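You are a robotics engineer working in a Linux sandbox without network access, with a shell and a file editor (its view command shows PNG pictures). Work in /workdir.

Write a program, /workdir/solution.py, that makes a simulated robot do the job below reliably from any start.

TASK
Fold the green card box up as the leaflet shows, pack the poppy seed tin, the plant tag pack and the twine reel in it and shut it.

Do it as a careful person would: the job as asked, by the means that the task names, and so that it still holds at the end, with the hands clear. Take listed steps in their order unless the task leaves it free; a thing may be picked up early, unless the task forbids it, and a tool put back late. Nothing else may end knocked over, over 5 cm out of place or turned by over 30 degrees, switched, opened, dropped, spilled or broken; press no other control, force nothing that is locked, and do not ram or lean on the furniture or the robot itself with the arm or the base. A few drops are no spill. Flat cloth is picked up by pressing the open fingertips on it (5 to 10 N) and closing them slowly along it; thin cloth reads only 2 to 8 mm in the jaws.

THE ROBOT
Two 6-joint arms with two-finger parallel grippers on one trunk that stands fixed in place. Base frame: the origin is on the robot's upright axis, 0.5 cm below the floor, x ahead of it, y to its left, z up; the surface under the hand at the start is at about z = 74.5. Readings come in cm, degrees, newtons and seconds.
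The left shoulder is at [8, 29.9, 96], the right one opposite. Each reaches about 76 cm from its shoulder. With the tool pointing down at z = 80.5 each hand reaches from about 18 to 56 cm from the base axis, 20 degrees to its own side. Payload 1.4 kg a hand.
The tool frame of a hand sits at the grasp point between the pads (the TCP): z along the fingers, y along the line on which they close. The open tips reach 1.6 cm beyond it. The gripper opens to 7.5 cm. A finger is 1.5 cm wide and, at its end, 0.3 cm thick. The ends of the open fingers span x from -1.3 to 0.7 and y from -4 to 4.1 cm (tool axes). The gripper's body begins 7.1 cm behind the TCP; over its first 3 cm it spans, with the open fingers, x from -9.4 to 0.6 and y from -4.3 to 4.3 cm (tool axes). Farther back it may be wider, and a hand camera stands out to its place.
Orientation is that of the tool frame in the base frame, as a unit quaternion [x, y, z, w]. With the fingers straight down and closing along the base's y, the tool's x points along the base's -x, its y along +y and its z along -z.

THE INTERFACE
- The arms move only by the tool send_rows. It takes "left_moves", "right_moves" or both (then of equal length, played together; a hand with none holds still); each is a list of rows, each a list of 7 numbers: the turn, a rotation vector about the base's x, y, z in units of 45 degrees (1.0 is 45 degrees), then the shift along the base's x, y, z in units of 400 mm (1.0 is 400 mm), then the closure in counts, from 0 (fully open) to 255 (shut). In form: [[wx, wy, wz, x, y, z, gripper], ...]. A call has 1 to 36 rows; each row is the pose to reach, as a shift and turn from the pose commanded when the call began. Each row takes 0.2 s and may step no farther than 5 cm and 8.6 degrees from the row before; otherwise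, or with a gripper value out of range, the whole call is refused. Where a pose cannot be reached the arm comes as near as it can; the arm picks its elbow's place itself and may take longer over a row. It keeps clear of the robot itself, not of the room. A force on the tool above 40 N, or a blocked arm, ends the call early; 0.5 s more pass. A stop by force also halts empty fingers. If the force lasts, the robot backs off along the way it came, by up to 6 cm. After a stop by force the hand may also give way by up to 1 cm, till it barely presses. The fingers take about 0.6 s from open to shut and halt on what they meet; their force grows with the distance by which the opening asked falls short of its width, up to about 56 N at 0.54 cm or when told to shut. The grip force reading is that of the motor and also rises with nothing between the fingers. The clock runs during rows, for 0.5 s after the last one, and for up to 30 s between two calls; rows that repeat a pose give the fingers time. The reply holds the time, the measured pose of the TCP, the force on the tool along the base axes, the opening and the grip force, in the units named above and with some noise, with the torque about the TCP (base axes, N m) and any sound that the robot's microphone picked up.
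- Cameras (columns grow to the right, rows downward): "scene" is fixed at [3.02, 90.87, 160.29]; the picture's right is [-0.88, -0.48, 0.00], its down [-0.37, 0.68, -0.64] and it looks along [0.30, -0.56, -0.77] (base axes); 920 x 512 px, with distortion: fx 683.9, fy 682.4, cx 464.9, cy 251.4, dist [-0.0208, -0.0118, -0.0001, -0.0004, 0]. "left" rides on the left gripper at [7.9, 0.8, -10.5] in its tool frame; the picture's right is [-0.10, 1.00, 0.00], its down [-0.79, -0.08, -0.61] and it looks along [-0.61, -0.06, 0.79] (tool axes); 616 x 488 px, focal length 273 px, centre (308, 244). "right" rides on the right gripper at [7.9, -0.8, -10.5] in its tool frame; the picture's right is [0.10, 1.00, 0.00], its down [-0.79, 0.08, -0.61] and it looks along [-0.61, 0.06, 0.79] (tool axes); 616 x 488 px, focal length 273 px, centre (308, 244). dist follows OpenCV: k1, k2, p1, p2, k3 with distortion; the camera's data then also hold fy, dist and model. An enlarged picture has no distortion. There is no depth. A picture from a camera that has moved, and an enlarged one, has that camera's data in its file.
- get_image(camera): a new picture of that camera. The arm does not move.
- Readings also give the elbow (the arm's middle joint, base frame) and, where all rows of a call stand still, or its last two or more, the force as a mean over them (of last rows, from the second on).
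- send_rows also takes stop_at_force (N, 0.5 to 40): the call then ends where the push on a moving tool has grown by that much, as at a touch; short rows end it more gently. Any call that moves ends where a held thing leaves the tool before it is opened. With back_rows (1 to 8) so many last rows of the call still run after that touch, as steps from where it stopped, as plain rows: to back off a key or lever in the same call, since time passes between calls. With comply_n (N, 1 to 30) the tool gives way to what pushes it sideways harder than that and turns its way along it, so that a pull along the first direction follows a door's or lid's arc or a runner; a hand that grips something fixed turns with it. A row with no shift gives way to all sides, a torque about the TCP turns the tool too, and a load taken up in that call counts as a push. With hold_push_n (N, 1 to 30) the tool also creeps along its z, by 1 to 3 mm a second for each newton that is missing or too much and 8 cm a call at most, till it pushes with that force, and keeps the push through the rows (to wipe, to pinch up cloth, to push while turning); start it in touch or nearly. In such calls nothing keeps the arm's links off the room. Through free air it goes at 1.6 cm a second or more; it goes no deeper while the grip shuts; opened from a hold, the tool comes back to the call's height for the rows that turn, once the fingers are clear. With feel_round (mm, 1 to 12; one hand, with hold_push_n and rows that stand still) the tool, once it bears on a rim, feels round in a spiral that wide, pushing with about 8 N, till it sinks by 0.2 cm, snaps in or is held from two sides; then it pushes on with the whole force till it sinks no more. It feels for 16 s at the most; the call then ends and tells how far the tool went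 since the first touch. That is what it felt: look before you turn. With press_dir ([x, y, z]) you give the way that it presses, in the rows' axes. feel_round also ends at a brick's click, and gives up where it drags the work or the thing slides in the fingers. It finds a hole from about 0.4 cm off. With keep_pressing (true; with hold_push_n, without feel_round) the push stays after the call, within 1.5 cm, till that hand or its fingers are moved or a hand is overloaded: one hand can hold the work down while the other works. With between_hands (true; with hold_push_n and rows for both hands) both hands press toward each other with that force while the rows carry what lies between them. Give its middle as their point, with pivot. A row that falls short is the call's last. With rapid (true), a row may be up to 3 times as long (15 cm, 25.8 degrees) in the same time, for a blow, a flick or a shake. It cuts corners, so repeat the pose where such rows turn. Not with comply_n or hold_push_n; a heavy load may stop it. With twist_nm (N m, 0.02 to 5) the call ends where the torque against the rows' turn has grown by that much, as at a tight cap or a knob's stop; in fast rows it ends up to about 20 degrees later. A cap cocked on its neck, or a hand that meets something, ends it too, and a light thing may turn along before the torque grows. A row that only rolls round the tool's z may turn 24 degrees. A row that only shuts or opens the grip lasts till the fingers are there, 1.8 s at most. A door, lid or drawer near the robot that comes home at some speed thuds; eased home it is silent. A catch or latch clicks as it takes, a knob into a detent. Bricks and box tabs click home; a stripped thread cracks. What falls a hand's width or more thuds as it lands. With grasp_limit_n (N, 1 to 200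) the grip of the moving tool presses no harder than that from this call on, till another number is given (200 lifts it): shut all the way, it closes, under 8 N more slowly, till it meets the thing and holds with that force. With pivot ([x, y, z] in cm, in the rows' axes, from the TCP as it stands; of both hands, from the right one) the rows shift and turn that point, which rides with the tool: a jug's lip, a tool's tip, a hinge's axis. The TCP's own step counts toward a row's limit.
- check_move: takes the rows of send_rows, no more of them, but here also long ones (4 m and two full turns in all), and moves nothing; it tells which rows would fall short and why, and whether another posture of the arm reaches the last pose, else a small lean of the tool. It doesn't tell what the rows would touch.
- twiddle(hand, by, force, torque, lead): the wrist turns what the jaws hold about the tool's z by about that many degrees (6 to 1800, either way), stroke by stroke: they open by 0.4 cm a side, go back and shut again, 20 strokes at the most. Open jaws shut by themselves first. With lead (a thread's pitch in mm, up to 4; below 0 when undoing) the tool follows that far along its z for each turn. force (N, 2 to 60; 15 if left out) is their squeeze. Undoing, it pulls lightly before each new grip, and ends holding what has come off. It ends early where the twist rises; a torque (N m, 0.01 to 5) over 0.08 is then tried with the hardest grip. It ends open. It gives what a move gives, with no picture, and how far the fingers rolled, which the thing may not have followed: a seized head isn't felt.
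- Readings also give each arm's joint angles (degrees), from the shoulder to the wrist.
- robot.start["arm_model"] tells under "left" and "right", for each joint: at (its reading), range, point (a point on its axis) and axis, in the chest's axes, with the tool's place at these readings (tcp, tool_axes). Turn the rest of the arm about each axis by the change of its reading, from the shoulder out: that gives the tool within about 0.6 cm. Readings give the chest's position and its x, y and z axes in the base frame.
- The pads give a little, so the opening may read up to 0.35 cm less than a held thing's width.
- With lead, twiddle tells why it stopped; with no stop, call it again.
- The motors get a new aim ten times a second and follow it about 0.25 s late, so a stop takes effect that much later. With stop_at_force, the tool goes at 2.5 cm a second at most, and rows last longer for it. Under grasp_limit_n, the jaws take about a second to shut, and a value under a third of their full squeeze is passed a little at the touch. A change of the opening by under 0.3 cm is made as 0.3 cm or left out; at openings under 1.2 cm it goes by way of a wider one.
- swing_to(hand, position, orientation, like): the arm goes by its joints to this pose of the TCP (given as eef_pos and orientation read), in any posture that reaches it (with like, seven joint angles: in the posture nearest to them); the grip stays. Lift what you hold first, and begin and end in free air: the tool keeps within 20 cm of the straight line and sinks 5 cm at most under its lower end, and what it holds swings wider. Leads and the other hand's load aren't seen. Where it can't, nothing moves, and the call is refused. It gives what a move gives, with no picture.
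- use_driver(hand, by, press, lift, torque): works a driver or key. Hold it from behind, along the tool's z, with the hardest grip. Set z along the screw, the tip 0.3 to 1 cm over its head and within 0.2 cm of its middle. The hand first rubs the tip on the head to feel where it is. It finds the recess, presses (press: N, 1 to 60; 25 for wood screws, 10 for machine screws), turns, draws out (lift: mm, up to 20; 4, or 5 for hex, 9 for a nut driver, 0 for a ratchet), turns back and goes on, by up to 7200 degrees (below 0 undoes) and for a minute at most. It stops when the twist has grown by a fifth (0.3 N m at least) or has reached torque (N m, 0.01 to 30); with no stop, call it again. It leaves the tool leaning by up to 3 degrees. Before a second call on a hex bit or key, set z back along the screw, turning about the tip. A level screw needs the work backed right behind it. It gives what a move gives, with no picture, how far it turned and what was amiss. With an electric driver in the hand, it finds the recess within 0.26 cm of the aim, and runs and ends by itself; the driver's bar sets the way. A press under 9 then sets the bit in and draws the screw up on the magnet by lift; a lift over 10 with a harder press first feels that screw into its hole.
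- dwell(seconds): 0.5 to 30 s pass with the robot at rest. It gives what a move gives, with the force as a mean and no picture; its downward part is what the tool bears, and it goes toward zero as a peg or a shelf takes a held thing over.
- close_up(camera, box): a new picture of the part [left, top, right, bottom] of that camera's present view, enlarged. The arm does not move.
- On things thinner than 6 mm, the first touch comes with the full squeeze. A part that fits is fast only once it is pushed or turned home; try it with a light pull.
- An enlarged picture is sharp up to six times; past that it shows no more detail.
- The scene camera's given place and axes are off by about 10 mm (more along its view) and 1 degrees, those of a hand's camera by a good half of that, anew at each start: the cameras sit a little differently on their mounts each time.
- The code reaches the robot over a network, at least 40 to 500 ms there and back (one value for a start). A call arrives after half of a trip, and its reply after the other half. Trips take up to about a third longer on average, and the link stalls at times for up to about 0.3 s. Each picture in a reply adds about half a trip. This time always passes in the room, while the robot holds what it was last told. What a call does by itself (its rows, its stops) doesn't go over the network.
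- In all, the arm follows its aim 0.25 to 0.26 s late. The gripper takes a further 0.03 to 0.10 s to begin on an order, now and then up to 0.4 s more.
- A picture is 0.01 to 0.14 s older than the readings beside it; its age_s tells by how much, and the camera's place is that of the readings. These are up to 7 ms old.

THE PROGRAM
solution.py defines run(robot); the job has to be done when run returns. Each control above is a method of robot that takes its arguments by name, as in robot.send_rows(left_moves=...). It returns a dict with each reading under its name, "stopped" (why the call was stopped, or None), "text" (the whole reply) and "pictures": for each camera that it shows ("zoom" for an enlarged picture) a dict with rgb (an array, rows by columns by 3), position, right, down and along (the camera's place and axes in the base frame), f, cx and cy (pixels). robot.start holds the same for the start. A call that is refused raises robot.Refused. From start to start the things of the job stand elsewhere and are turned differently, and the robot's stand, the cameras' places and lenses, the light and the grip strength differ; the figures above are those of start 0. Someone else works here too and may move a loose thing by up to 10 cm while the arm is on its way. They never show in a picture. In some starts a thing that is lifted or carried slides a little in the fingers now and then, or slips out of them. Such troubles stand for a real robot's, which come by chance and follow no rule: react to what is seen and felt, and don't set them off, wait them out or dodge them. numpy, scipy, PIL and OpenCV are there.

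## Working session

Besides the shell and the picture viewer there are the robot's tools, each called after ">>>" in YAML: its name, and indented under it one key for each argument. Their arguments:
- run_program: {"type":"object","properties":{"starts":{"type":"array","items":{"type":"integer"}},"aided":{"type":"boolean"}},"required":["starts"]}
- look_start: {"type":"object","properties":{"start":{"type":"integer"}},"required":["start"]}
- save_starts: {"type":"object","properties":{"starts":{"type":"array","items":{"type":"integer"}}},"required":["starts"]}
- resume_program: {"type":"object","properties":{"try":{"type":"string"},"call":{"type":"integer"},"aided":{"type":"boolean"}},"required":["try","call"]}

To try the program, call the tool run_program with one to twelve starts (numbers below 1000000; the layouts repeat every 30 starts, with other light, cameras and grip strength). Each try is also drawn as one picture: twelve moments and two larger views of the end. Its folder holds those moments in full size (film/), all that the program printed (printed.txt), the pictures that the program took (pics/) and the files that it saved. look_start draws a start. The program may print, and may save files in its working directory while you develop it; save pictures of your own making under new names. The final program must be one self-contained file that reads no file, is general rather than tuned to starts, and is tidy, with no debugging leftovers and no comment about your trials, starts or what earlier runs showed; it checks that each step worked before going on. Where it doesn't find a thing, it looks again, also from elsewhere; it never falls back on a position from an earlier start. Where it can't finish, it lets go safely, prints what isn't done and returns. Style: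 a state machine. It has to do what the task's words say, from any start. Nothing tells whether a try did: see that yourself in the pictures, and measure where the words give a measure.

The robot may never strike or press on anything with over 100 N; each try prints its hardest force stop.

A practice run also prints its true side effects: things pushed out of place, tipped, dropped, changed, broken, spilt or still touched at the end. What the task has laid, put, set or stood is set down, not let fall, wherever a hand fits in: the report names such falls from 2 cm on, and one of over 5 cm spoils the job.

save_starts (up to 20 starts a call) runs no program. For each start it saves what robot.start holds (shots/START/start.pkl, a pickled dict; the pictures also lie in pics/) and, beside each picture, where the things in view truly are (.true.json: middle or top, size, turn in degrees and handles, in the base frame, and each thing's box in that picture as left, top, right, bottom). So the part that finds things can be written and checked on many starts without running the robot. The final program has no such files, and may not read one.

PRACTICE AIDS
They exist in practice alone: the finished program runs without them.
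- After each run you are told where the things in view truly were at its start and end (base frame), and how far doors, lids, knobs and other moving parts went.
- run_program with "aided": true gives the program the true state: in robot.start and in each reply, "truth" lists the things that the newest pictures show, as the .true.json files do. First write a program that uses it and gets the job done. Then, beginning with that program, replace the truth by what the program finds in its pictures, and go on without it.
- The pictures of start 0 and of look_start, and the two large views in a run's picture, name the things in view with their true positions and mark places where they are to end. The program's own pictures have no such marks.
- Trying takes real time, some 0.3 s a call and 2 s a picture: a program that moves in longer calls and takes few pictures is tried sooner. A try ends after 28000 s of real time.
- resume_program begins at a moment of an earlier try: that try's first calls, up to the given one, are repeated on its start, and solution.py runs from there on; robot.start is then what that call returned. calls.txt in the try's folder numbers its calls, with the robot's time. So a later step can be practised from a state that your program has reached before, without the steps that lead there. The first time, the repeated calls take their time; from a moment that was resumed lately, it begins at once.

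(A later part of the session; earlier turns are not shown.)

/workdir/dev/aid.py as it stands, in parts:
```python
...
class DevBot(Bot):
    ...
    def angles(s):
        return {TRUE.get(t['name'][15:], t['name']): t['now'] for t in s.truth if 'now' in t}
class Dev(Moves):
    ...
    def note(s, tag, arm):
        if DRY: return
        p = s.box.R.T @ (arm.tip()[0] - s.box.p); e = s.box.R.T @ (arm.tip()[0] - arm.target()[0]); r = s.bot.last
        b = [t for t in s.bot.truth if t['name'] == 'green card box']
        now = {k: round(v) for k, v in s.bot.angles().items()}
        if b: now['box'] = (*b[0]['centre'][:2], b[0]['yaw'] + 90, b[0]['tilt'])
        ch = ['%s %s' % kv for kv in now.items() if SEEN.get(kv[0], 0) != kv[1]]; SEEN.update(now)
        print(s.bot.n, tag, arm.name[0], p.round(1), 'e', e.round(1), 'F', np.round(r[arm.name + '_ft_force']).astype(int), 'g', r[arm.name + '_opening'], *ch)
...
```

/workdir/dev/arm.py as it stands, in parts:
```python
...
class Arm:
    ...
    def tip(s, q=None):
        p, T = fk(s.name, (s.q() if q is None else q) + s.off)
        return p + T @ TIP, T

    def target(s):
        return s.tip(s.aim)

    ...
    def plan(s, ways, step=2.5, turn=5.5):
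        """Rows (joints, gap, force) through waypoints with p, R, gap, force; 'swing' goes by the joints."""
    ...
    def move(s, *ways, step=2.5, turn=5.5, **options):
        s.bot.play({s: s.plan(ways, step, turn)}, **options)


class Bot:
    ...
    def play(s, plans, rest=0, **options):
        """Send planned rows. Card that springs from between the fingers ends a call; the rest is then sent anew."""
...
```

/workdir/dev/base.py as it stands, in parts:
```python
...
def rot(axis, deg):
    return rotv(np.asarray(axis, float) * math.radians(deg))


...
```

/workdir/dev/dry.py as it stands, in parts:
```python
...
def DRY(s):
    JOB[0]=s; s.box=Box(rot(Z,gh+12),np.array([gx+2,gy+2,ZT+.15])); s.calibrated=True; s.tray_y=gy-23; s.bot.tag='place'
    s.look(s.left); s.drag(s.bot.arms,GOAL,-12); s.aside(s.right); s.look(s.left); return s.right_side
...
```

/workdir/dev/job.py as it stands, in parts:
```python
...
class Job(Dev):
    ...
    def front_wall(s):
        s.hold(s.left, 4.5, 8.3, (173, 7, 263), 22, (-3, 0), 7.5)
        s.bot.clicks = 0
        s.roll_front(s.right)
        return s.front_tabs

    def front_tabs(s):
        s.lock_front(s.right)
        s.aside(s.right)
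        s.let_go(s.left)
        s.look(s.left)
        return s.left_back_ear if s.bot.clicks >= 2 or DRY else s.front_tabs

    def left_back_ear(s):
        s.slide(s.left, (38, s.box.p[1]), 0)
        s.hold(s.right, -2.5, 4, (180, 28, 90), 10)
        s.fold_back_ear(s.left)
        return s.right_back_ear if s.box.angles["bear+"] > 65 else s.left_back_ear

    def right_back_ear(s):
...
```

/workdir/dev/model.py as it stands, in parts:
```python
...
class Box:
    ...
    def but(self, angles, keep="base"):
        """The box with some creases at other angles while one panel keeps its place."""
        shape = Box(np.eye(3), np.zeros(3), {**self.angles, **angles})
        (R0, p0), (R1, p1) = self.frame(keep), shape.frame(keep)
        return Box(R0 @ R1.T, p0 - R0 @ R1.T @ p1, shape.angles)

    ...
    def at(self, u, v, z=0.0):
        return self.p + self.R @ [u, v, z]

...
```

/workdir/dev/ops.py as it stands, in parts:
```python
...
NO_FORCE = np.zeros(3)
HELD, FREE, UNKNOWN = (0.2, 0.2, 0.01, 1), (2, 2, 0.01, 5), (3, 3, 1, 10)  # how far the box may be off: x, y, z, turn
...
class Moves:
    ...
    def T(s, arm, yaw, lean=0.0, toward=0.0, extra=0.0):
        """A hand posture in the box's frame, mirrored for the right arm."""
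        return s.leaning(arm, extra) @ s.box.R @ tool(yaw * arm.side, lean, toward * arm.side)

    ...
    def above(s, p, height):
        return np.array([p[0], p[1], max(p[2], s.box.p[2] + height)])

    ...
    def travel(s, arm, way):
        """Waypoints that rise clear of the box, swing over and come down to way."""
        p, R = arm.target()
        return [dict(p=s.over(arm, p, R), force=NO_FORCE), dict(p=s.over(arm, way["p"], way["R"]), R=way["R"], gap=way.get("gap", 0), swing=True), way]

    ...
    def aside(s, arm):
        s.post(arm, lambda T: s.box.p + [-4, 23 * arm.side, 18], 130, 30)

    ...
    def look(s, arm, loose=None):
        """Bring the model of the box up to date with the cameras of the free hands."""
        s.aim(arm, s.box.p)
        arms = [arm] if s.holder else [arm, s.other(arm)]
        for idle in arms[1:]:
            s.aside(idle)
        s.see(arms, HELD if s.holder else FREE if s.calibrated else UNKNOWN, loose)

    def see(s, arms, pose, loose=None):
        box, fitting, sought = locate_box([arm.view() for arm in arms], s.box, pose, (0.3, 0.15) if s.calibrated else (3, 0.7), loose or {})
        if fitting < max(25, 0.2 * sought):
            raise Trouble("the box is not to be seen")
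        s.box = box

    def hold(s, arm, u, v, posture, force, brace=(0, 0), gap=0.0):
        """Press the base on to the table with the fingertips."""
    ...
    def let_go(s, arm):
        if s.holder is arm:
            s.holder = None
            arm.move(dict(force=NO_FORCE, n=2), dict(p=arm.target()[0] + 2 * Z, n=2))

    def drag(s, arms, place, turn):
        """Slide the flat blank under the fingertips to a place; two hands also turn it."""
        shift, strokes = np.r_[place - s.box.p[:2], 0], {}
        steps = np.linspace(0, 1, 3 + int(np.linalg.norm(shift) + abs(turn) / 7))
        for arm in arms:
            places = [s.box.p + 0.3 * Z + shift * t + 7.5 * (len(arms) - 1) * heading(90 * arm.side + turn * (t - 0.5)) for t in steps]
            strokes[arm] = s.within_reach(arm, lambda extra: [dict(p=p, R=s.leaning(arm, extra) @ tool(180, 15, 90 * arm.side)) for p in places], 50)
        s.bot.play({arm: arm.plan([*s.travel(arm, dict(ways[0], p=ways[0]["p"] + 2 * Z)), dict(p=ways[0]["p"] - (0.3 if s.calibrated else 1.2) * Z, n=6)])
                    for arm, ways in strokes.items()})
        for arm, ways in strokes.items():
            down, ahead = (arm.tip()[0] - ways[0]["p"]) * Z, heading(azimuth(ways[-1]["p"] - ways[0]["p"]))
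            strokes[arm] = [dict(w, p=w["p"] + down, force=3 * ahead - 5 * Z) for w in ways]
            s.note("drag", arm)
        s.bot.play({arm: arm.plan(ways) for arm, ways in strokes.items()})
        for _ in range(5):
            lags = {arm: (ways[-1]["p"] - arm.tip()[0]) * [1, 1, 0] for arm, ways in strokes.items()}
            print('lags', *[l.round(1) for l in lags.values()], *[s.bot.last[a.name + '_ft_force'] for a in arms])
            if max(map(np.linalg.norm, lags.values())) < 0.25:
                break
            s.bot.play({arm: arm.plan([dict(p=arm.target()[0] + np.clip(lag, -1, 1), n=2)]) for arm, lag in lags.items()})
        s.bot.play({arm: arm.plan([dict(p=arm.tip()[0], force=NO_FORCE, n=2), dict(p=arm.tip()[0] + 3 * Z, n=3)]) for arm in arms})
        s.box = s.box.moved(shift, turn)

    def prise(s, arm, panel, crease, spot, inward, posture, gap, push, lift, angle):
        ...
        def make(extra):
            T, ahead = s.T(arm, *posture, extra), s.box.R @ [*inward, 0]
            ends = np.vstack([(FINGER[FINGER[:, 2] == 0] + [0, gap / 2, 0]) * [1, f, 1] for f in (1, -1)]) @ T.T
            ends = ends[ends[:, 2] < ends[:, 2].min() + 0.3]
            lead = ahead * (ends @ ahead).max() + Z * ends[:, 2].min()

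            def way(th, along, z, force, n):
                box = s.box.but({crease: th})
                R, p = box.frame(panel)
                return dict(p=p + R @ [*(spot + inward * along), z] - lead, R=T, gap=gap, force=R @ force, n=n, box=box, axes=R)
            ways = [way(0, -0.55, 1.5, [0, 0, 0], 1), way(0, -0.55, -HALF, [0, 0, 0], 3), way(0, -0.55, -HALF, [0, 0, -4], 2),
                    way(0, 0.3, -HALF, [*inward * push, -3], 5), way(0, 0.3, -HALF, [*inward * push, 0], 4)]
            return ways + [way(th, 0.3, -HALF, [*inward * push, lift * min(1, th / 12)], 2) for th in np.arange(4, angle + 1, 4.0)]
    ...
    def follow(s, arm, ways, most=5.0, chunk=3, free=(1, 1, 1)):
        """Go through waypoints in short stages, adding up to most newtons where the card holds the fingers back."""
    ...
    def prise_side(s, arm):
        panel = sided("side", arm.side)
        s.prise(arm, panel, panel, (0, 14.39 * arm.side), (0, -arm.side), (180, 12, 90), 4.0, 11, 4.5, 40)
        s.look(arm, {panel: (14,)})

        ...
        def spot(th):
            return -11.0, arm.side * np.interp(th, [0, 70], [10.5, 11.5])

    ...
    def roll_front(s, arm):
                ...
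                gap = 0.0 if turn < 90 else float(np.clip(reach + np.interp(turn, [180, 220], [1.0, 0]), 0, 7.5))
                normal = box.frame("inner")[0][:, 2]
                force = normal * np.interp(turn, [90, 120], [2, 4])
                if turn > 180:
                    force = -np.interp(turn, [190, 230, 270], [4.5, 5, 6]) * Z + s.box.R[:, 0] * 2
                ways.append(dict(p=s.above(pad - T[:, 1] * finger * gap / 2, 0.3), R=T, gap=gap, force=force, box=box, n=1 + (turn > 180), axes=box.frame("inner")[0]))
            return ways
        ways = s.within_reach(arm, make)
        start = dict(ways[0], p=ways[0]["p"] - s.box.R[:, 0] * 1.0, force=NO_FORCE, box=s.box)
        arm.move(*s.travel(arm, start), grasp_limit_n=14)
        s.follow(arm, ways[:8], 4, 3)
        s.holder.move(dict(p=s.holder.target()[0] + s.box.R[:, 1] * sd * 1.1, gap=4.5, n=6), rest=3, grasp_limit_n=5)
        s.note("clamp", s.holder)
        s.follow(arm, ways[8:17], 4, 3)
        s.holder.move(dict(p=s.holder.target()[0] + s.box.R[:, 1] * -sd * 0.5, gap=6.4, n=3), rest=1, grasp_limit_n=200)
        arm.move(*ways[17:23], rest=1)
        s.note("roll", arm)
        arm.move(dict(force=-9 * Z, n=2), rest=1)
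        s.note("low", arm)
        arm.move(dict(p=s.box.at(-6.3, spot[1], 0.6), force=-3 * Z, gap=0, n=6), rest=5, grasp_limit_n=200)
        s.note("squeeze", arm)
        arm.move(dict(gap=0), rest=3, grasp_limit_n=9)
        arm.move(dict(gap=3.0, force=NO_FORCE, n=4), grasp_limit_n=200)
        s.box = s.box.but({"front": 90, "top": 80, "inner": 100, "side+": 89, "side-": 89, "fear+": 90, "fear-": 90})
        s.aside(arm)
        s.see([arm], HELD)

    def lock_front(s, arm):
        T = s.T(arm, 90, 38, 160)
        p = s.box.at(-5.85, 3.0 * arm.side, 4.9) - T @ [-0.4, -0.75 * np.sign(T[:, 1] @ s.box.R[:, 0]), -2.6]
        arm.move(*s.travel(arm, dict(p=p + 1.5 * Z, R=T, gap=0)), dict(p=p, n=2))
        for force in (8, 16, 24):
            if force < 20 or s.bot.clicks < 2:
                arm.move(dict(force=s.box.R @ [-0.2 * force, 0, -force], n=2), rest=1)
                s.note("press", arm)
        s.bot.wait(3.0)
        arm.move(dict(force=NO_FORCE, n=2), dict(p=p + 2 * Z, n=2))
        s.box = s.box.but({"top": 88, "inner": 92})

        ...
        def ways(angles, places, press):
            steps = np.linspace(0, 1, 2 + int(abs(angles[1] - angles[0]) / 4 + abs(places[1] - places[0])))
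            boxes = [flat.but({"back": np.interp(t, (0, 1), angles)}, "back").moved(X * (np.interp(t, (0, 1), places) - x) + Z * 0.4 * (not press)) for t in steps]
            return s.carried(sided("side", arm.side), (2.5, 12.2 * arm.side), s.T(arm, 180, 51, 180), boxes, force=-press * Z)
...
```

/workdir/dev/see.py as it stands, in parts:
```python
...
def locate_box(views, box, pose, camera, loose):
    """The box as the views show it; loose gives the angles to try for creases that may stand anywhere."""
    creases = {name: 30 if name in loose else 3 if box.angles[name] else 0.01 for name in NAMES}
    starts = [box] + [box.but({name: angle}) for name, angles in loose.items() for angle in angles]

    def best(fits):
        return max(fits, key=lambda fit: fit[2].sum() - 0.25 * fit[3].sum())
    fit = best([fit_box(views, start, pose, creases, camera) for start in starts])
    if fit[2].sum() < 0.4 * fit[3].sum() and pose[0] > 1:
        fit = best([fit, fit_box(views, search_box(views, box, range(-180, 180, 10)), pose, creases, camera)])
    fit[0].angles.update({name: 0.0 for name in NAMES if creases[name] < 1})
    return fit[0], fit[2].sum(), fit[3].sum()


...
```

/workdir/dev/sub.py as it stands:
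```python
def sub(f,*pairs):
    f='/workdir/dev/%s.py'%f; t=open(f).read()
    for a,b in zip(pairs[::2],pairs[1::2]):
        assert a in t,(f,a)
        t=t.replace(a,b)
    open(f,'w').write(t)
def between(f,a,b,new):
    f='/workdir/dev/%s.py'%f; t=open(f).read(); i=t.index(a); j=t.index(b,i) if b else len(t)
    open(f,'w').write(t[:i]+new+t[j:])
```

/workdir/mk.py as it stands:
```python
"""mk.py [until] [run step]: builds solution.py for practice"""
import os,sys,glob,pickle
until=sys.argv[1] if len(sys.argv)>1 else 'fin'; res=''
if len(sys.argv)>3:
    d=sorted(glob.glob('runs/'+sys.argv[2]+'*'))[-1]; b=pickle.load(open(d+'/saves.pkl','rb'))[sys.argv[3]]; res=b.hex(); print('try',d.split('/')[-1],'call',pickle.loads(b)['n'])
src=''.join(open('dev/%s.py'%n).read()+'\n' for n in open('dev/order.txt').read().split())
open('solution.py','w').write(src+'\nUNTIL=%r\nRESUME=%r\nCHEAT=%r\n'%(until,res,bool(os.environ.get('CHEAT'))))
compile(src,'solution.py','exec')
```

```bash
cd /workdir/dev && python3 - <<'EOF'
from sub import *
between('ops','        s.bot.play({arm: arm.plan(ways) for arm, ways in strokes.items()})\n','        s.bot.play({arm: arm.plan([dict(p=arm.tip()[0], force','        s.bot.play({arm: arm.plan(ways) for arm, ways in strokes.items()}, rest=1)\n')
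sub('ops','7.5 * (len(arms) - 1)','11 * (len(arms) - 1)','force=3 * ahead - 5 * Z','force=4.2 * ahead - 5 * Z','abs(turn) / 7))','abs(turn) / 5))',
 'T, ahead = s.T(arm, *posture, extra), s.box.R','T, ahead = rot(s.box.R[:, 1], -extra) @ s.T(arm, *posture), s.box.R',
 '(0, 14.39 * arm.side), (0, -arm.side)','(-1.5, 14.39 * arm.side), (0, -arm.side)',
 '''        s.aside(arm)
        s.see([arm], HELD)
''','',
'''        arm.move(*s.travel(arm, dict(p=p + 1.5 * Z, R=T, gap=0)), dict(p=p, n=2))
        for force''','''        arm.move(dict(p=s.above(arm.target()[0], 7)), dict(p=s.above(p, 7), R=T, gap=0), dict(p=p + 1.5 * Z), dict(p=p, n=2))
        for force''')
between('ops','''        start = dict(ways[0], p=ways[0]["p"] - s.box.R[:, 0] * 1.0''','        s.note("roll", arm)','''        if s.box.angles["top"] > 30:
            # A wall that has sprung back keeps its bends: the near finger stands it up, then the far one steps on the inner wall.
            behind = [dict(ways[0], p=s.box.at(u + 3.75, spot[1], z), gap=7.5, force=NO_FORCE, box=s.box) for u, z in ((-12, 3.2), (-8, 3.4), (-6.8, 3.6), (-6.9, 4.4))]
            rising, bending, sinking = behind[:2], behind[2:], [dict(ways[18], force=NO_FORCE, n=5)] + ways[18:23]
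        else:
            rising, bending, sinking = ways[:8], ways[8:17], ways[17:23]
        arm.move(*s.travel(arm, dict(rising[0], p=rising[0]["p"] - s.box.R[:, 0], force=NO_FORCE, box=s.box)), grasp_limit_n=14)
        s.follow(arm, rising, 4, 3)
        s.holder.move(dict(p=s.holder.target()[0] + s.box.R[:, 1] * sd * 1.1, gap=4.5, n=6), rest=3, grasp_limit_n=5)
        s.note("clamp", s.holder)
        s.follow(arm, bending, 4, 3)
        s.holder.move(dict(p=s.holder.target()[0] + s.box.R[:, 1] * -sd * 0.5, gap=6.4, n=3), rest=1, grasp_limit_n=200)
        arm.move(*sinking, rest=1)
''')
between('job','        s.roll_front(s.right)','    def left_back_ear','''        s.roll_front(s.right)
        return s.front_tabs

    def front_tabs(s):
        if not s.holder:
            s.hold(s.left, 4.5, 6, (173, 15, 90), 15)
        s.lock_front(s.right)
        s.right.move(dict(p=s.box.at(-4, -12, 8)))
        s.aside(s.right)
        s.let_go(s.left)
        s.look(s.left, {"front": (52, 45), "top": (52, 10), "inner": (60, 5)})
        if s.box.angles["front"] < 75:
            return s.front_wall
        return s.left_back_ear if s.bot.clicks >= 2 or DRY else s.front_tabs

''')
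sub('see','''[box.but({name: angle}) for name, angles in loose.items() for angle in angles]''','''[box.but(dict(zip(loose, angles))) for angles in zip(*loose.values())]''')
EOF
cd ..; CHEAT=1 python3 mk.py; python3 dev/dry.py 42.5 18.5 0 | grep "FAIL\|front_tabs" | cut -c1-300
```

```text
front_tabs ikr 13.6 l.finger/side+ 0.5 l.finger/bear+ 0.4 ghost/ghost 1.1 Lcam/Rfinger 1.4 ghost/real 1.4 Lcam/Rbody 1.6 r.finger/front 0.5 r.finger/top 0.1 r.finger/inner 0.1 ikl 14.3 -far 5.6
```

>>> run_program:
  starts: [5,25,28]
  aided: true

```text
start 5: the program ran to its end; ended at 593 s after 420 calls; force stops 0; side effects: swap box is still touched; picture: runs/069_start5/film.png
truly, at the start (base frame, cm): green card box middle [47.1, 33.2, 74.5], turned 25.0 degrees; poppy seed tin middle [42.0, -1.9, 75.6], turned -87.0 degrees; green card box inside top [47.1, 33.4, 74.6], turned 25.0 degrees; plant tag pack middle [49.9, -1.5, 75.7], turned -83.0 degrees; twine reel middle [57.9, -1.1, 75.7], turned -87.0 degrees; moisture meter middle [34.6, -55.1, 91.3], turned 93.0 degrees; green card box left side middle [36.2, 28.1, 74.5], turned to 0.0 degrees (shut 90.0, open 0.0); green card box left front ear middle [40.2, 19.8, 74.5], turned to -0.0 degrees (shut 90.0, open 0.0); green card box left back ear middle [32.5, 36.3, 74.5], turned to 0.0 degrees (shut 90.0, open 0.0); green card box left lid wing middle [29.7, 44.7, 74.5], turned to 0.0 degrees (shut 90.0, open 0.0); green card box front wall middle [50.9, 25.1, 74.5], turned to -0.0 degrees (shut 90.0, open 0.0); green card box back wall middle [43.3, 41.4, 74.5], turned to -0.0 degrees (shut 90.0, open 0.0); green card box wall top middle [52.1, 22.6, 74.5], turned to -0.0 degrees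 (shut 90.0, open 0.0); green card box inner wall middle [53.2, 20.2, 74.5], turned to -0.0 degrees (shut 90.0, open 0.0); green card box lid middle [39.7, 49.1, 74.5], turned to -0.0 degrees (shut 90.0, open 0.0); green card box right side middle [58.0, 38.3, 74.5], turned to 0.0 degrees (shut 90.0, open 0.0)
truly, at the end (base frame, cm): green card box middle [42.3, 21.6, 74.5], turned -87.0 degrees; poppy seed tin middle [42.0, -1.9, 75.6], turned -87.0 degrees; green card box inside top [42.5, 21.6, 74.6], turned -87.0 degrees; plant tag pack middle [49.9, -1.5, 75.7], turned -83.0 degrees; twine reel middle [57.9, -1.1, 75.7], turned -87.0 degrees; green card box right front ear middle [36.3, 14.6, 76.8], turned to 89.6 degrees (shut 90.0, open 0.0); green card box left back ear middle [50.9, 31.7, 76.8], turned to 0.6 degrees (shut 90.0, open 0.0); green card box left side middle [41.9, 31.3, 76.8], turned to 89.6 degrees (shut 90.0, open 0.0); green card box front wall middle [35.7, 21.3, 76.8], turned to 89.7 degrees (shut 90.0, open 0.0); green card box inner wall middle [36.4, 21.4, 77.1], turned to 108.3 degrees (shut 90.0, open 0.0); green card box wall top middle [36.0, 21.4, 79.3], turned to 69.8 degrees (shut 90.0, open 0.0); green card box right side middle [42.8, 12.0, 76.8], turned to 89.8 degrees (shut 90.0, open 0.0); green card box back wall middle [51.4, 22.0, 74.5], turned to 0.0 degrees (shut 90.0, open 0.0); green card box left front ear middle [35.7, 28.1, 76.8], turned to 89.6 degrees (shut 90.0, open 0.0); green card box left lid wing middle [59.7, 33.4, 74.5], turned to 0.1 degrees (shut 90.0, open 0.0); green card box lid middle [59.8, 22.4, 74.5], turned to -0.0 degrees (shut 90.0, open 0.0)
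truly, parts that move: green card box left side turns from 90 (shut) to 0 (open) degrees: 0 at the start, 0 to 141.5 on the way, 89.6 at the end; green card box left front ear turns from 90 (shut) to 0 (open) degrees: -0 at the start, -14.6 to 136.1 on the way, 89.6 at the end; green card box left back ear turns from 90 (shut) to 0 (open) degrees: 0 at the start, -14.5 to 6.4 on the way, 0.6 at the end; green card box left lid wing turns from 90 (shut) to 0 (open) degrees: 0 at the start, 0 to 0.1 on the way, 0.1 at the end; green card box front wall turns from 90 (shut) to 0 (open) degrees: -0 at the start, -0 to 90.6 on the way, 89.7 at the end; green card box back wall turns from 90 (shut) to 0 (open) degrees: -0 at the start, -0.8 to 0.1 on the way, 0 at the end; green card box wall top turns from 90 (shut) to 0 (open) degrees: -0 at the start, -0.1 to 98 on the way, 69.8 at the end; green card box inner wall turns from 90 (shut) to 0 (open) degrees: -0 at the start, -0 to 110.2 on the way, 108.3 at the end
FAIL front_tabs Trouble('the way is not free: right hand would fall short: row 9, 10, 11, 12 (row 9: the arm would meet the other arm; short by 0.3 cm and 6.0 degrees; another posture of the arm reaches the last pose)')

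start 25: the program ran to its end; ended at 620 s after 485 calls; force stops 0; side effects: none; picture: runs/069_start25/film.png
truly, at the start (base frame, cm): green card box middle [32.9, 21.2, 75.0], turned -85.0 degrees; poppy seed tin middle [25.6, -5.5, 76.1], turned -85.0 degrees; green card box inside top [33.1, 21.3, 75.1], turned -85.0 degrees; plant tag pack middle [33.6, -4.8, 76.1], turned -81.0 degrees; twine reel middle [41.6, -4.1, 76.3], turned -85.0 degrees; goods tray middle [33.6, -4.8, 75.5], turned -85.0 degrees; green card box right front ear middle [24.7, 8.5, 75.0], turned to -0.0 degrees (shut 90.0, open 0.0); green card box left side middle [31.9, 33.2, 75.0], turned to 0.0 degrees (shut 90.0, open 0.0); green card box back wall middle [41.9, 22.0, 75.0], turned to -0.0 degrees (shut 90.0, open 0.0); green card box right side middle [33.9, 9.3, 75.0], turned to 0.0 degrees (shut 90.0, open 0.0); green card box left back ear middle [40.8, 34.0, 75.0], turned to 0.0 degrees (shut 90.0, open 0.0); green card box front wall middle [23.9, 20.5, 75.0], turned to -0.0 degrees (shut 90.0, open 0.0); green card box left front ear middle [22.7, 32.4, 75.0], turned to -0.0 degrees (shut 90.0, open 0.0); green card box wall top middle [21.2, 20.2, 75.0], turned to -0.0 degrees (shut 90.0, open 0.0); green card box inner wall middle [18.6, 20.0, 75.0], turned to 0.0 degrees (shut 90.0, open 0.0); green card box lid middle [50.4, 22.8, 75.0], turned to -0.0 degrees (shut 90.0, open 0.0)
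truly, at the end (base frame, cm): green card box middle [40.1, 18.6, 75.0], turned -91.0 degrees; poppy seed tin middle [25.6, -5.5, 76.1], turned -85.0 degrees; green card box inside top [40.3, 18.6, 75.1], turned -91.0 degrees; plant tag pack middle [33.6, -4.8, 76.1], turned -81.0 degrees; twine reel middle [41.6, -4.1, 76.3], turned -85.0 degrees; goods tray middle [33.6, -4.8, 75.5], turned -85.0 degrees; green card box right side middle [40.0, 8.9, 77.4], turned to 89.0 degrees (shut 90.0, open 0.0); green card box wall top middle [33.8, 18.7, 79.7], turned to 87.5 degrees (shut 90.0, open 0.0); green card box left side middle [40.3, 28.2, 77.4], turned to 90.6 degrees (shut 90.0, open 0.0); green card box front wall middle [33.5, 18.7, 77.4], turned to 89.4 degrees (shut 90.0, open 0.0); green card box right back ear middle [47.2, 11.3, 77.4], turned to 70.8 degrees (shut 90.0, open 0.0); green card box left back ear middle [47.0, 25.5, 77.3], turned to 81.3 degrees (shut 90.0, open 0.0); green card box right lid wing middle [57.6, 7.3, 76.6], turned to 0.0 degrees (shut 90.0, open 0.0); green card box back wall middle [49.2, 18.4, 75.1], turned to 3.3 degrees (shut 90.0, open 0.0); green card box lid middle [57.5, 18.3, 76.5], turned to 8.3 degrees (shut 90.0, open 0.0); green card box left lid wing middle [58.0, 29.2, 76.6], turned to 0.4 degrees (shut 90.0, open 0.0)
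truly, parts that move: green card box right front ear turns from 90 (shut) to 0 (open) degrees: -0 at the start, -8.6 to 111.2 on the way, 89.6 at the end; green card box left side turns from 90 (shut) to 0 (open) degrees: 0 at the start, 0 to 138.9 on the way, 90.6 at the end; green card box back wall turns from 90 (shut) to 0 (open) degrees: -0 at the start, -0.7 to 17.8 on the way, 3.3 at the end; green card box right side turns from 90 (shut) to 0 (open) degrees: 0 at the start, 0 to 138.6 on the way, 89 at the end; green card box left back ear turns from 90 (shut) to 0 (open) degrees: 0 at the start, -9.1 to 141.4 on the way, 81.3 at the end; green card box front wall turns from 90 (shut) to 0 (open) degrees: -0 at the start, -0 to 90.6 on the way, 89.4 at the end; green card box left front ear turns from 90 (shut) to 0 (open) degrees: -0 at the start, -9.1 to 130 on the way, 89.6 at the end; green card box wall top turns from 90 (shut) to 0 (open) degrees: -0 at the start, -0 to 98.3 on the way, 87.5 at the end
FAIL back_wall Trouble('tries')

start 28: the program ran to its end; ended at 734 s after 511 calls; force stops 0; side effects: none; picture: runs/069_start28/film.png
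truly, at the start (base frame, cm): green card box middle [40.0, 6.4, 75.0], turned -91.0 degrees; poppy seed tin middle [28.1, -20.3, 76.2], turned -92.0 degrees; green card box inside top [40.1, 6.4, 75.1], turned -91.0 degrees; plant tag pack middle [36.7, -20.7, 76.1], turned -88.0 degrees; twine reel middle [45.2, -21.0, 76.2], turned -92.0 degrees; green card box inner wall middle [25.6, 6.6, 75.0], turned to 0.0 degrees (shut 90.0, open 0.0); green card box wall top middle [28.3, 6.6, 75.0], turned to -0.0 degrees (shut 90.0, open 0.0); green card box front wall middle [30.9, 6.6, 75.0], turned to -0.0 degrees (shut 90.0, open 0.0); goods tray middle [36.7, -20.7, 75.4], turned -92.0 degrees; green card box left front ear middle [30.9, 18.6, 75.0], turned to -0.0 degrees (shut 90.0, open 0.0); green card box right front ear middle [30.6, -5.4, 75.0], turned to -0.0 degrees (shut 90.0, open 0.0); green card box left side middle [40.2, 18.4, 75.0], turned to 0.0 degrees (shut 90.0, open 0.0); green card box right side middle [39.8, -5.6, 75.0], turned to 0.0 degrees (shut 90.0, open 0.0); green card box back wall middle [49.0, 6.3, 75.0], turned to -0.0 degrees (shut 90.0, open 0.0); green card box left back ear middle [49.1, 18.3, 75.0], turned to 0.0 degrees (shut 90.0, open 0.0); green card box right back ear middle [48.8, -5.7, 75.0], turned to 0.0 degrees (shut 90.0, open 0.0)
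truly, at the end (base frame, cm): green card box middle [35.9, 20.1, 75.0], turned -85.0 degrees; poppy seed tin middle [28.1, -20.3, 76.2], turned -92.0 degrees; green card box inside top [36.0, 20.1, 75.1], turned -85.0 degrees; plant tag pack middle [36.7, -20.7, 76.1], turned -88.0 degrees; twine reel middle [45.2, -21.0, 76.2], turned -92.0 degrees; green card box left lid wing middle [51.7, 32.6, 79.4], turned to -0.9 degrees (shut 90.0, open 0.0); green card box left back ear middle [41.8, 27.7, 77.3], turned to 82.8 degrees (shut 90.0, open 0.0); green card box lid middle [52.4, 21.7, 79.3], turned to -1.3 degrees (shut 90.0, open 0.0); green card box lid flap middle [59.8, 22.3, 82.4], turned to 0.5 degrees (shut 90.0, open 0.0); green card box left side middle [35.0, 29.7, 77.3], turned to 89.7 degrees (shut 90.0, open 0.0); green card box back wall middle [44.7, 20.9, 75.9], turned to 24.2 degrees (shut 90.0, open 0.0); seed box leaflet middle [63.8, 53.3, 88.1], turned -105.0 degrees; green card box left front ear middle [28.9, 26.3, 77.3], turned to 89.6 degrees (shut 90.0, open 0.0); green card box right lid wing middle [52.9, 12.5, 81.0], turned to 91.5 degrees (shut 90.0, open 0.0); green card box right back ear middle [43.2, 13.7, 77.3], turned to 82.5 degrees (shut 90.0, open 0.0); goods tray middle [36.7, -20.7, 75.4], turned -92.0 degrees
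truly, parts that move: green card box inner wall turns from 90 (shut) to 0 (open) degrees: 0 at the start, 0 to 105.6 on the way, 88.1 at the end; green card box wall top turns from 90 (shut) to 0 (open) degrees: -0 at the start, -0 to 98.3 on the way, 91 at the end; green card box front wall turns from 90 (shut) to 0 (open) degrees: -0 at the start, -0 to 90.6 on the way, 89.4 at the end; green card box left front ear turns from 90 (shut) to 0 (open) degrees: -0 at the start, -2.2 to 134.2 on the way, 89.6 at the end; green card box right front ear turns from 90 (shut) to 0 (open) degrees: -0 at the start, -4.7 to 117.2 on the way, 89.6 at the end; green card box left side turns from 90 (shut) to 0 (open) degrees: 0 at the start, 0 to 135.5 on the way, 89.7 at the end; green card box right side turns from 90 (shut) to 0 (open) degrees: 0 at the start, 0 to 136.7 on the way, 89.6 at the end; green card box back wall turns from 90 (shut) to 0 (open) degrees: -0 at the start, -0.9 to 76.2 on the way, 24.2 at the end
FAIL left_wing Trouble('the fingers have not got hold of the card')
```

```bash
cd /workdir && grep -h " prise" runs/069_start*/notes.txt | sed 's/.*prise \(.\).*g [0-9.]*/\1/' | cut -c1-12 | tr '\n' ';'; echo; grep LOOK runs/069_start5/notes.txt | cut -c1-62 | head -16 | cut -d' ' -f5- | tr '\n' ';'; echo; sed -n '/== right_back_ear/,$p' runs/069_start25/notes.txt | cut -c1-210 | head -12; sed -n '/== back_wall/,$p' runs/069_start28/notes.txt | cut -c1-210
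```

```text
r side- 25 b;l side+ 8;l side+ 36;r side- 42 b;l side+ 36;r box (42.4,;r side- 28;l side+ 31 b;
[47.1 33.5 74.4] 117 err [ 0.03  0.29 -0.1 ] ;[38.9 25.  74.4] 110 err [ 0.04  0.28 -0.06];[39.4 23.9 74.4] 95 err [ 0.28  0.32 -0.06] ;[39.7 23.4 74.5] 79 err [ 0.26  0.28 -0.  ] ;[38.6 23.9 74.5] 53 err [ 0.13  0.09 -0.  ] ;[38.6 23.9 74.6] 20 err [-0.01  0.08  0.13] ;[41.7 22.5 74.6] 8 err [ 0.02 -0.01  0.13] 1;[41.6 22.1 74.3] 6 err [-0.24 -0.26 -0.  ] ;[42.4 22.3 74.3] 1 err [-0.21 -0.22  0.  ] ;[42.6 22.6 74.3] 1 err [-0.05  0.18  0.  ] ;[42.6 22.5 74.3] 1 err [-0.02  0.12  0.  ];[42.6 22.5 74.3] 1 err [0.01 0.2  0.  ] 0.;[42.3 21.1 74.3] 1 err [-0.33 -0.16 -0.  ];[42.6 21.1 74.3] 1 err [-0.07 -0.17  0.  ];[42.5 21.1 74.3] 1 err [-0.05 -0.21  0.  ];[42.5 21.2 74.3] 1 err [-0.05 -0.13  0.  ];
== right_back_ear 1 396 t 444.4
416 ear r [ 5.4 -5.6  2.3] e [ 0.3 -0.2 -0.1] F [6 4 1] g 0.0 bear+ 82 bear- 124 box (37.9, 17.8, -3.0, 0)
422 LOOK 15 360/520 [38.1 19.  74.9] -1 err [ 0.14  0.12 -0.  ] -0.1 bear- 30/71
== back_wall 1 422 t 474.8
428 pinch l [2.1 9.9 2.1] e [-0.4  0.2 -0.4] F [0 0 2] g 0.21 bear- 71 box (38.0, 18.1, -2.0, 0)
433 tilt l [-1.6  9.6  5.8] e [-0.7  0.1  1.3] F [-6  1  8] g 0.21 back 15 bear+ 81 lid 13 bear- 75 box (34.3, 18.0, -3.0, 28)
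443 LOOK 16 761/1108 [40.5 19.  74.9] -1 err [ 0.05 -0.06 -0.  ] -0.2 back 2/0
== back_wall 2 443 t 522.7
447 pinch l [2.2 9.8 2.3] e [-0.3  0.2 -0.3] F [0 1 1] g 0.21 back 0 lid 7 bear- 71 box (40.5, 18.1, -2.0, 1)
454 tilt l [-4.3  9.6  6.1] e [-0.9  0.2  1.6] F [-5  2  8] g 0.21 back 16 bear+ 82 lid 14 bear- 75 box (34.0, 18.2, -3.0, 29)
464 LOOK 17 771/1107 [40.5 19.2 74.9] 0 err [ 0.05 -0.05 -0.  ] -0.0 back 3/1 lid 5/10
== back_wall 3 464 t 570.2
== back_wall 1 437 t 563.4
443 pinch l [2.5 9.6 2.4] e [-0.  -0.  -0.2] F [0 0 2] g 0.22 bear- 82 box (38.7, 10.1, -3.0, 0)
448 tilt l [-1.5  9.7  4.5] e [ 0.2 -0.  -0.1] F [-4 -1  4] g 0.22 inner 88 top 91 back 76 bear+ 89 bear- 88 box (34.8, 10.2, -3.0, 76)
458 LOOK 20 692/1100 [36.5 11.7 75. ] -1 err [-0.17 -0.24 -0.  ] -0.2 back 31/31
== right_wing 1 458 t 611.5
462 pinch l [ 0.  -9.9  2.6] e [ 0.  -0.2  0. ] F [0 1 3] g 0.19 side- 89 back 31 bear+ 85 bear- 84 lid -1 box (36.9, 10.6, -3.0, 0)
472 LOOK 21 605/1073 [36.2 22.  75. ] -41 err [-0.59 -0.21 -0.  ] 0.1 
476 pinch l [ 17.4 -10.8   7.5] e [-0.2  0.2  0.1] F [-1  0 -1] g 0.34 side- 90 back 30 bear+ 84 wing- 25 lid 1 box (37.4, 21.1, -44.0, 4)
TEXT 478 ['the left forearm leant on something, up to 6 N']
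478 over 26 l [19.6  4.   7.4] e [0.8 0.  0.1] F [-5 -3  3] g 0.19 back 31 wing- 152 box (39.4, 21.5, -13.0, 0)
TEXT 481 ['the left wrist leant on something, up to 6 N']
491 LOOK 22 595/1088 [35.8 22.7 75. ] -25 err [-0.58 -0.23 -0.  ] 0.1 wing- 90/92
== left_wing 1 491 t 692.2
495 pinch l [ 0.1 -9.7  2.3] e [ 0.1 -0.  -0.2] F [-1  0  3] g 0.19 wing- 92 wing+ -1 lid 0 box (37.0, 21.8, -27.0, 0)
505 LOOK 23 678/1004 [34.7 21.9 75. ] 19 err [-0.66 -0.24 -0.  ] -0.1 
511 pinch l [18.5 10.7  7. ] e [ 0.1 -0.2  1. ] F [-2 -2  0] g 0.0 back 24 bear+ 83 bear- 82 lid -1 box (35.9, 20.1, 5.0, 0)
FAIL left_wing Trouble('the fingers have not got hold of the card')
```

```bash
cd /workdir && wc -l dev/*.py && cat dev/order.txt && cat mk.py && ls runs | tail -8
```

```text
  100 dev/aid.py
  170 dev/arm.py
   46 dev/base.py
   26 dev/cal.py
   23 dev/cal1.py
   35 dev/cal2.py
   17 dev/cal3.py
   15 dev/cal4.py
   37 dev/clear.py
  108 dev/dry.py
   21 dev/e1.py
   44 dev/e2.py
   30 dev/fitcol.py
   22 dev/flapopt.py
   66 dev/flat.py
  174 dev/job.py
   44 dev/kin.py
   74 dev/model.py
  434 dev/ops.py
   26 dev/opt.py
    3 dev/rect.py
  175 dev/see.py
    9 dev/sub.py
   13 dev/t1.py
   13 dev/tips.py
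   16 dev/top.py
   14 dev/why.py
   24 dev/x1.py
   27 dev/x2.py
 1806 total
base kin model see arm ops cal aid job
"""mk.py [until] [run step]: builds solution.py for practice"""
import os,sys,glob,pickle
until=sys.argv[1] if len(sys.argv)>1 else 'fin'; res=''
if len(sys.argv)>3:
    d=sorted(glob.glob('runs/'+sys.argv[2]+'*'))[-1]; b=pickle.load(open(d+'/saves.pkl','rb'))[sys.argv[3]]; res=b.hex(); print('try',d.split('/')[-1],'call',pickle.loads(b)['n'])
src=''.join(open('dev/%s.py'%n).read()+'\n' for n in open('dev/order.txt').read().split())
open('solution.py','w').write(src+'\nUNTIL=%r\nRESUME=%r\nCHEAT=%r\n'%(until,res,bool(os.environ.get('CHEAT'))))
compile(src,'solution.py','exec')
067_start28
067_start3
068_start25
068_start28
068_start5
069_start25
069_start28
069_start5
```

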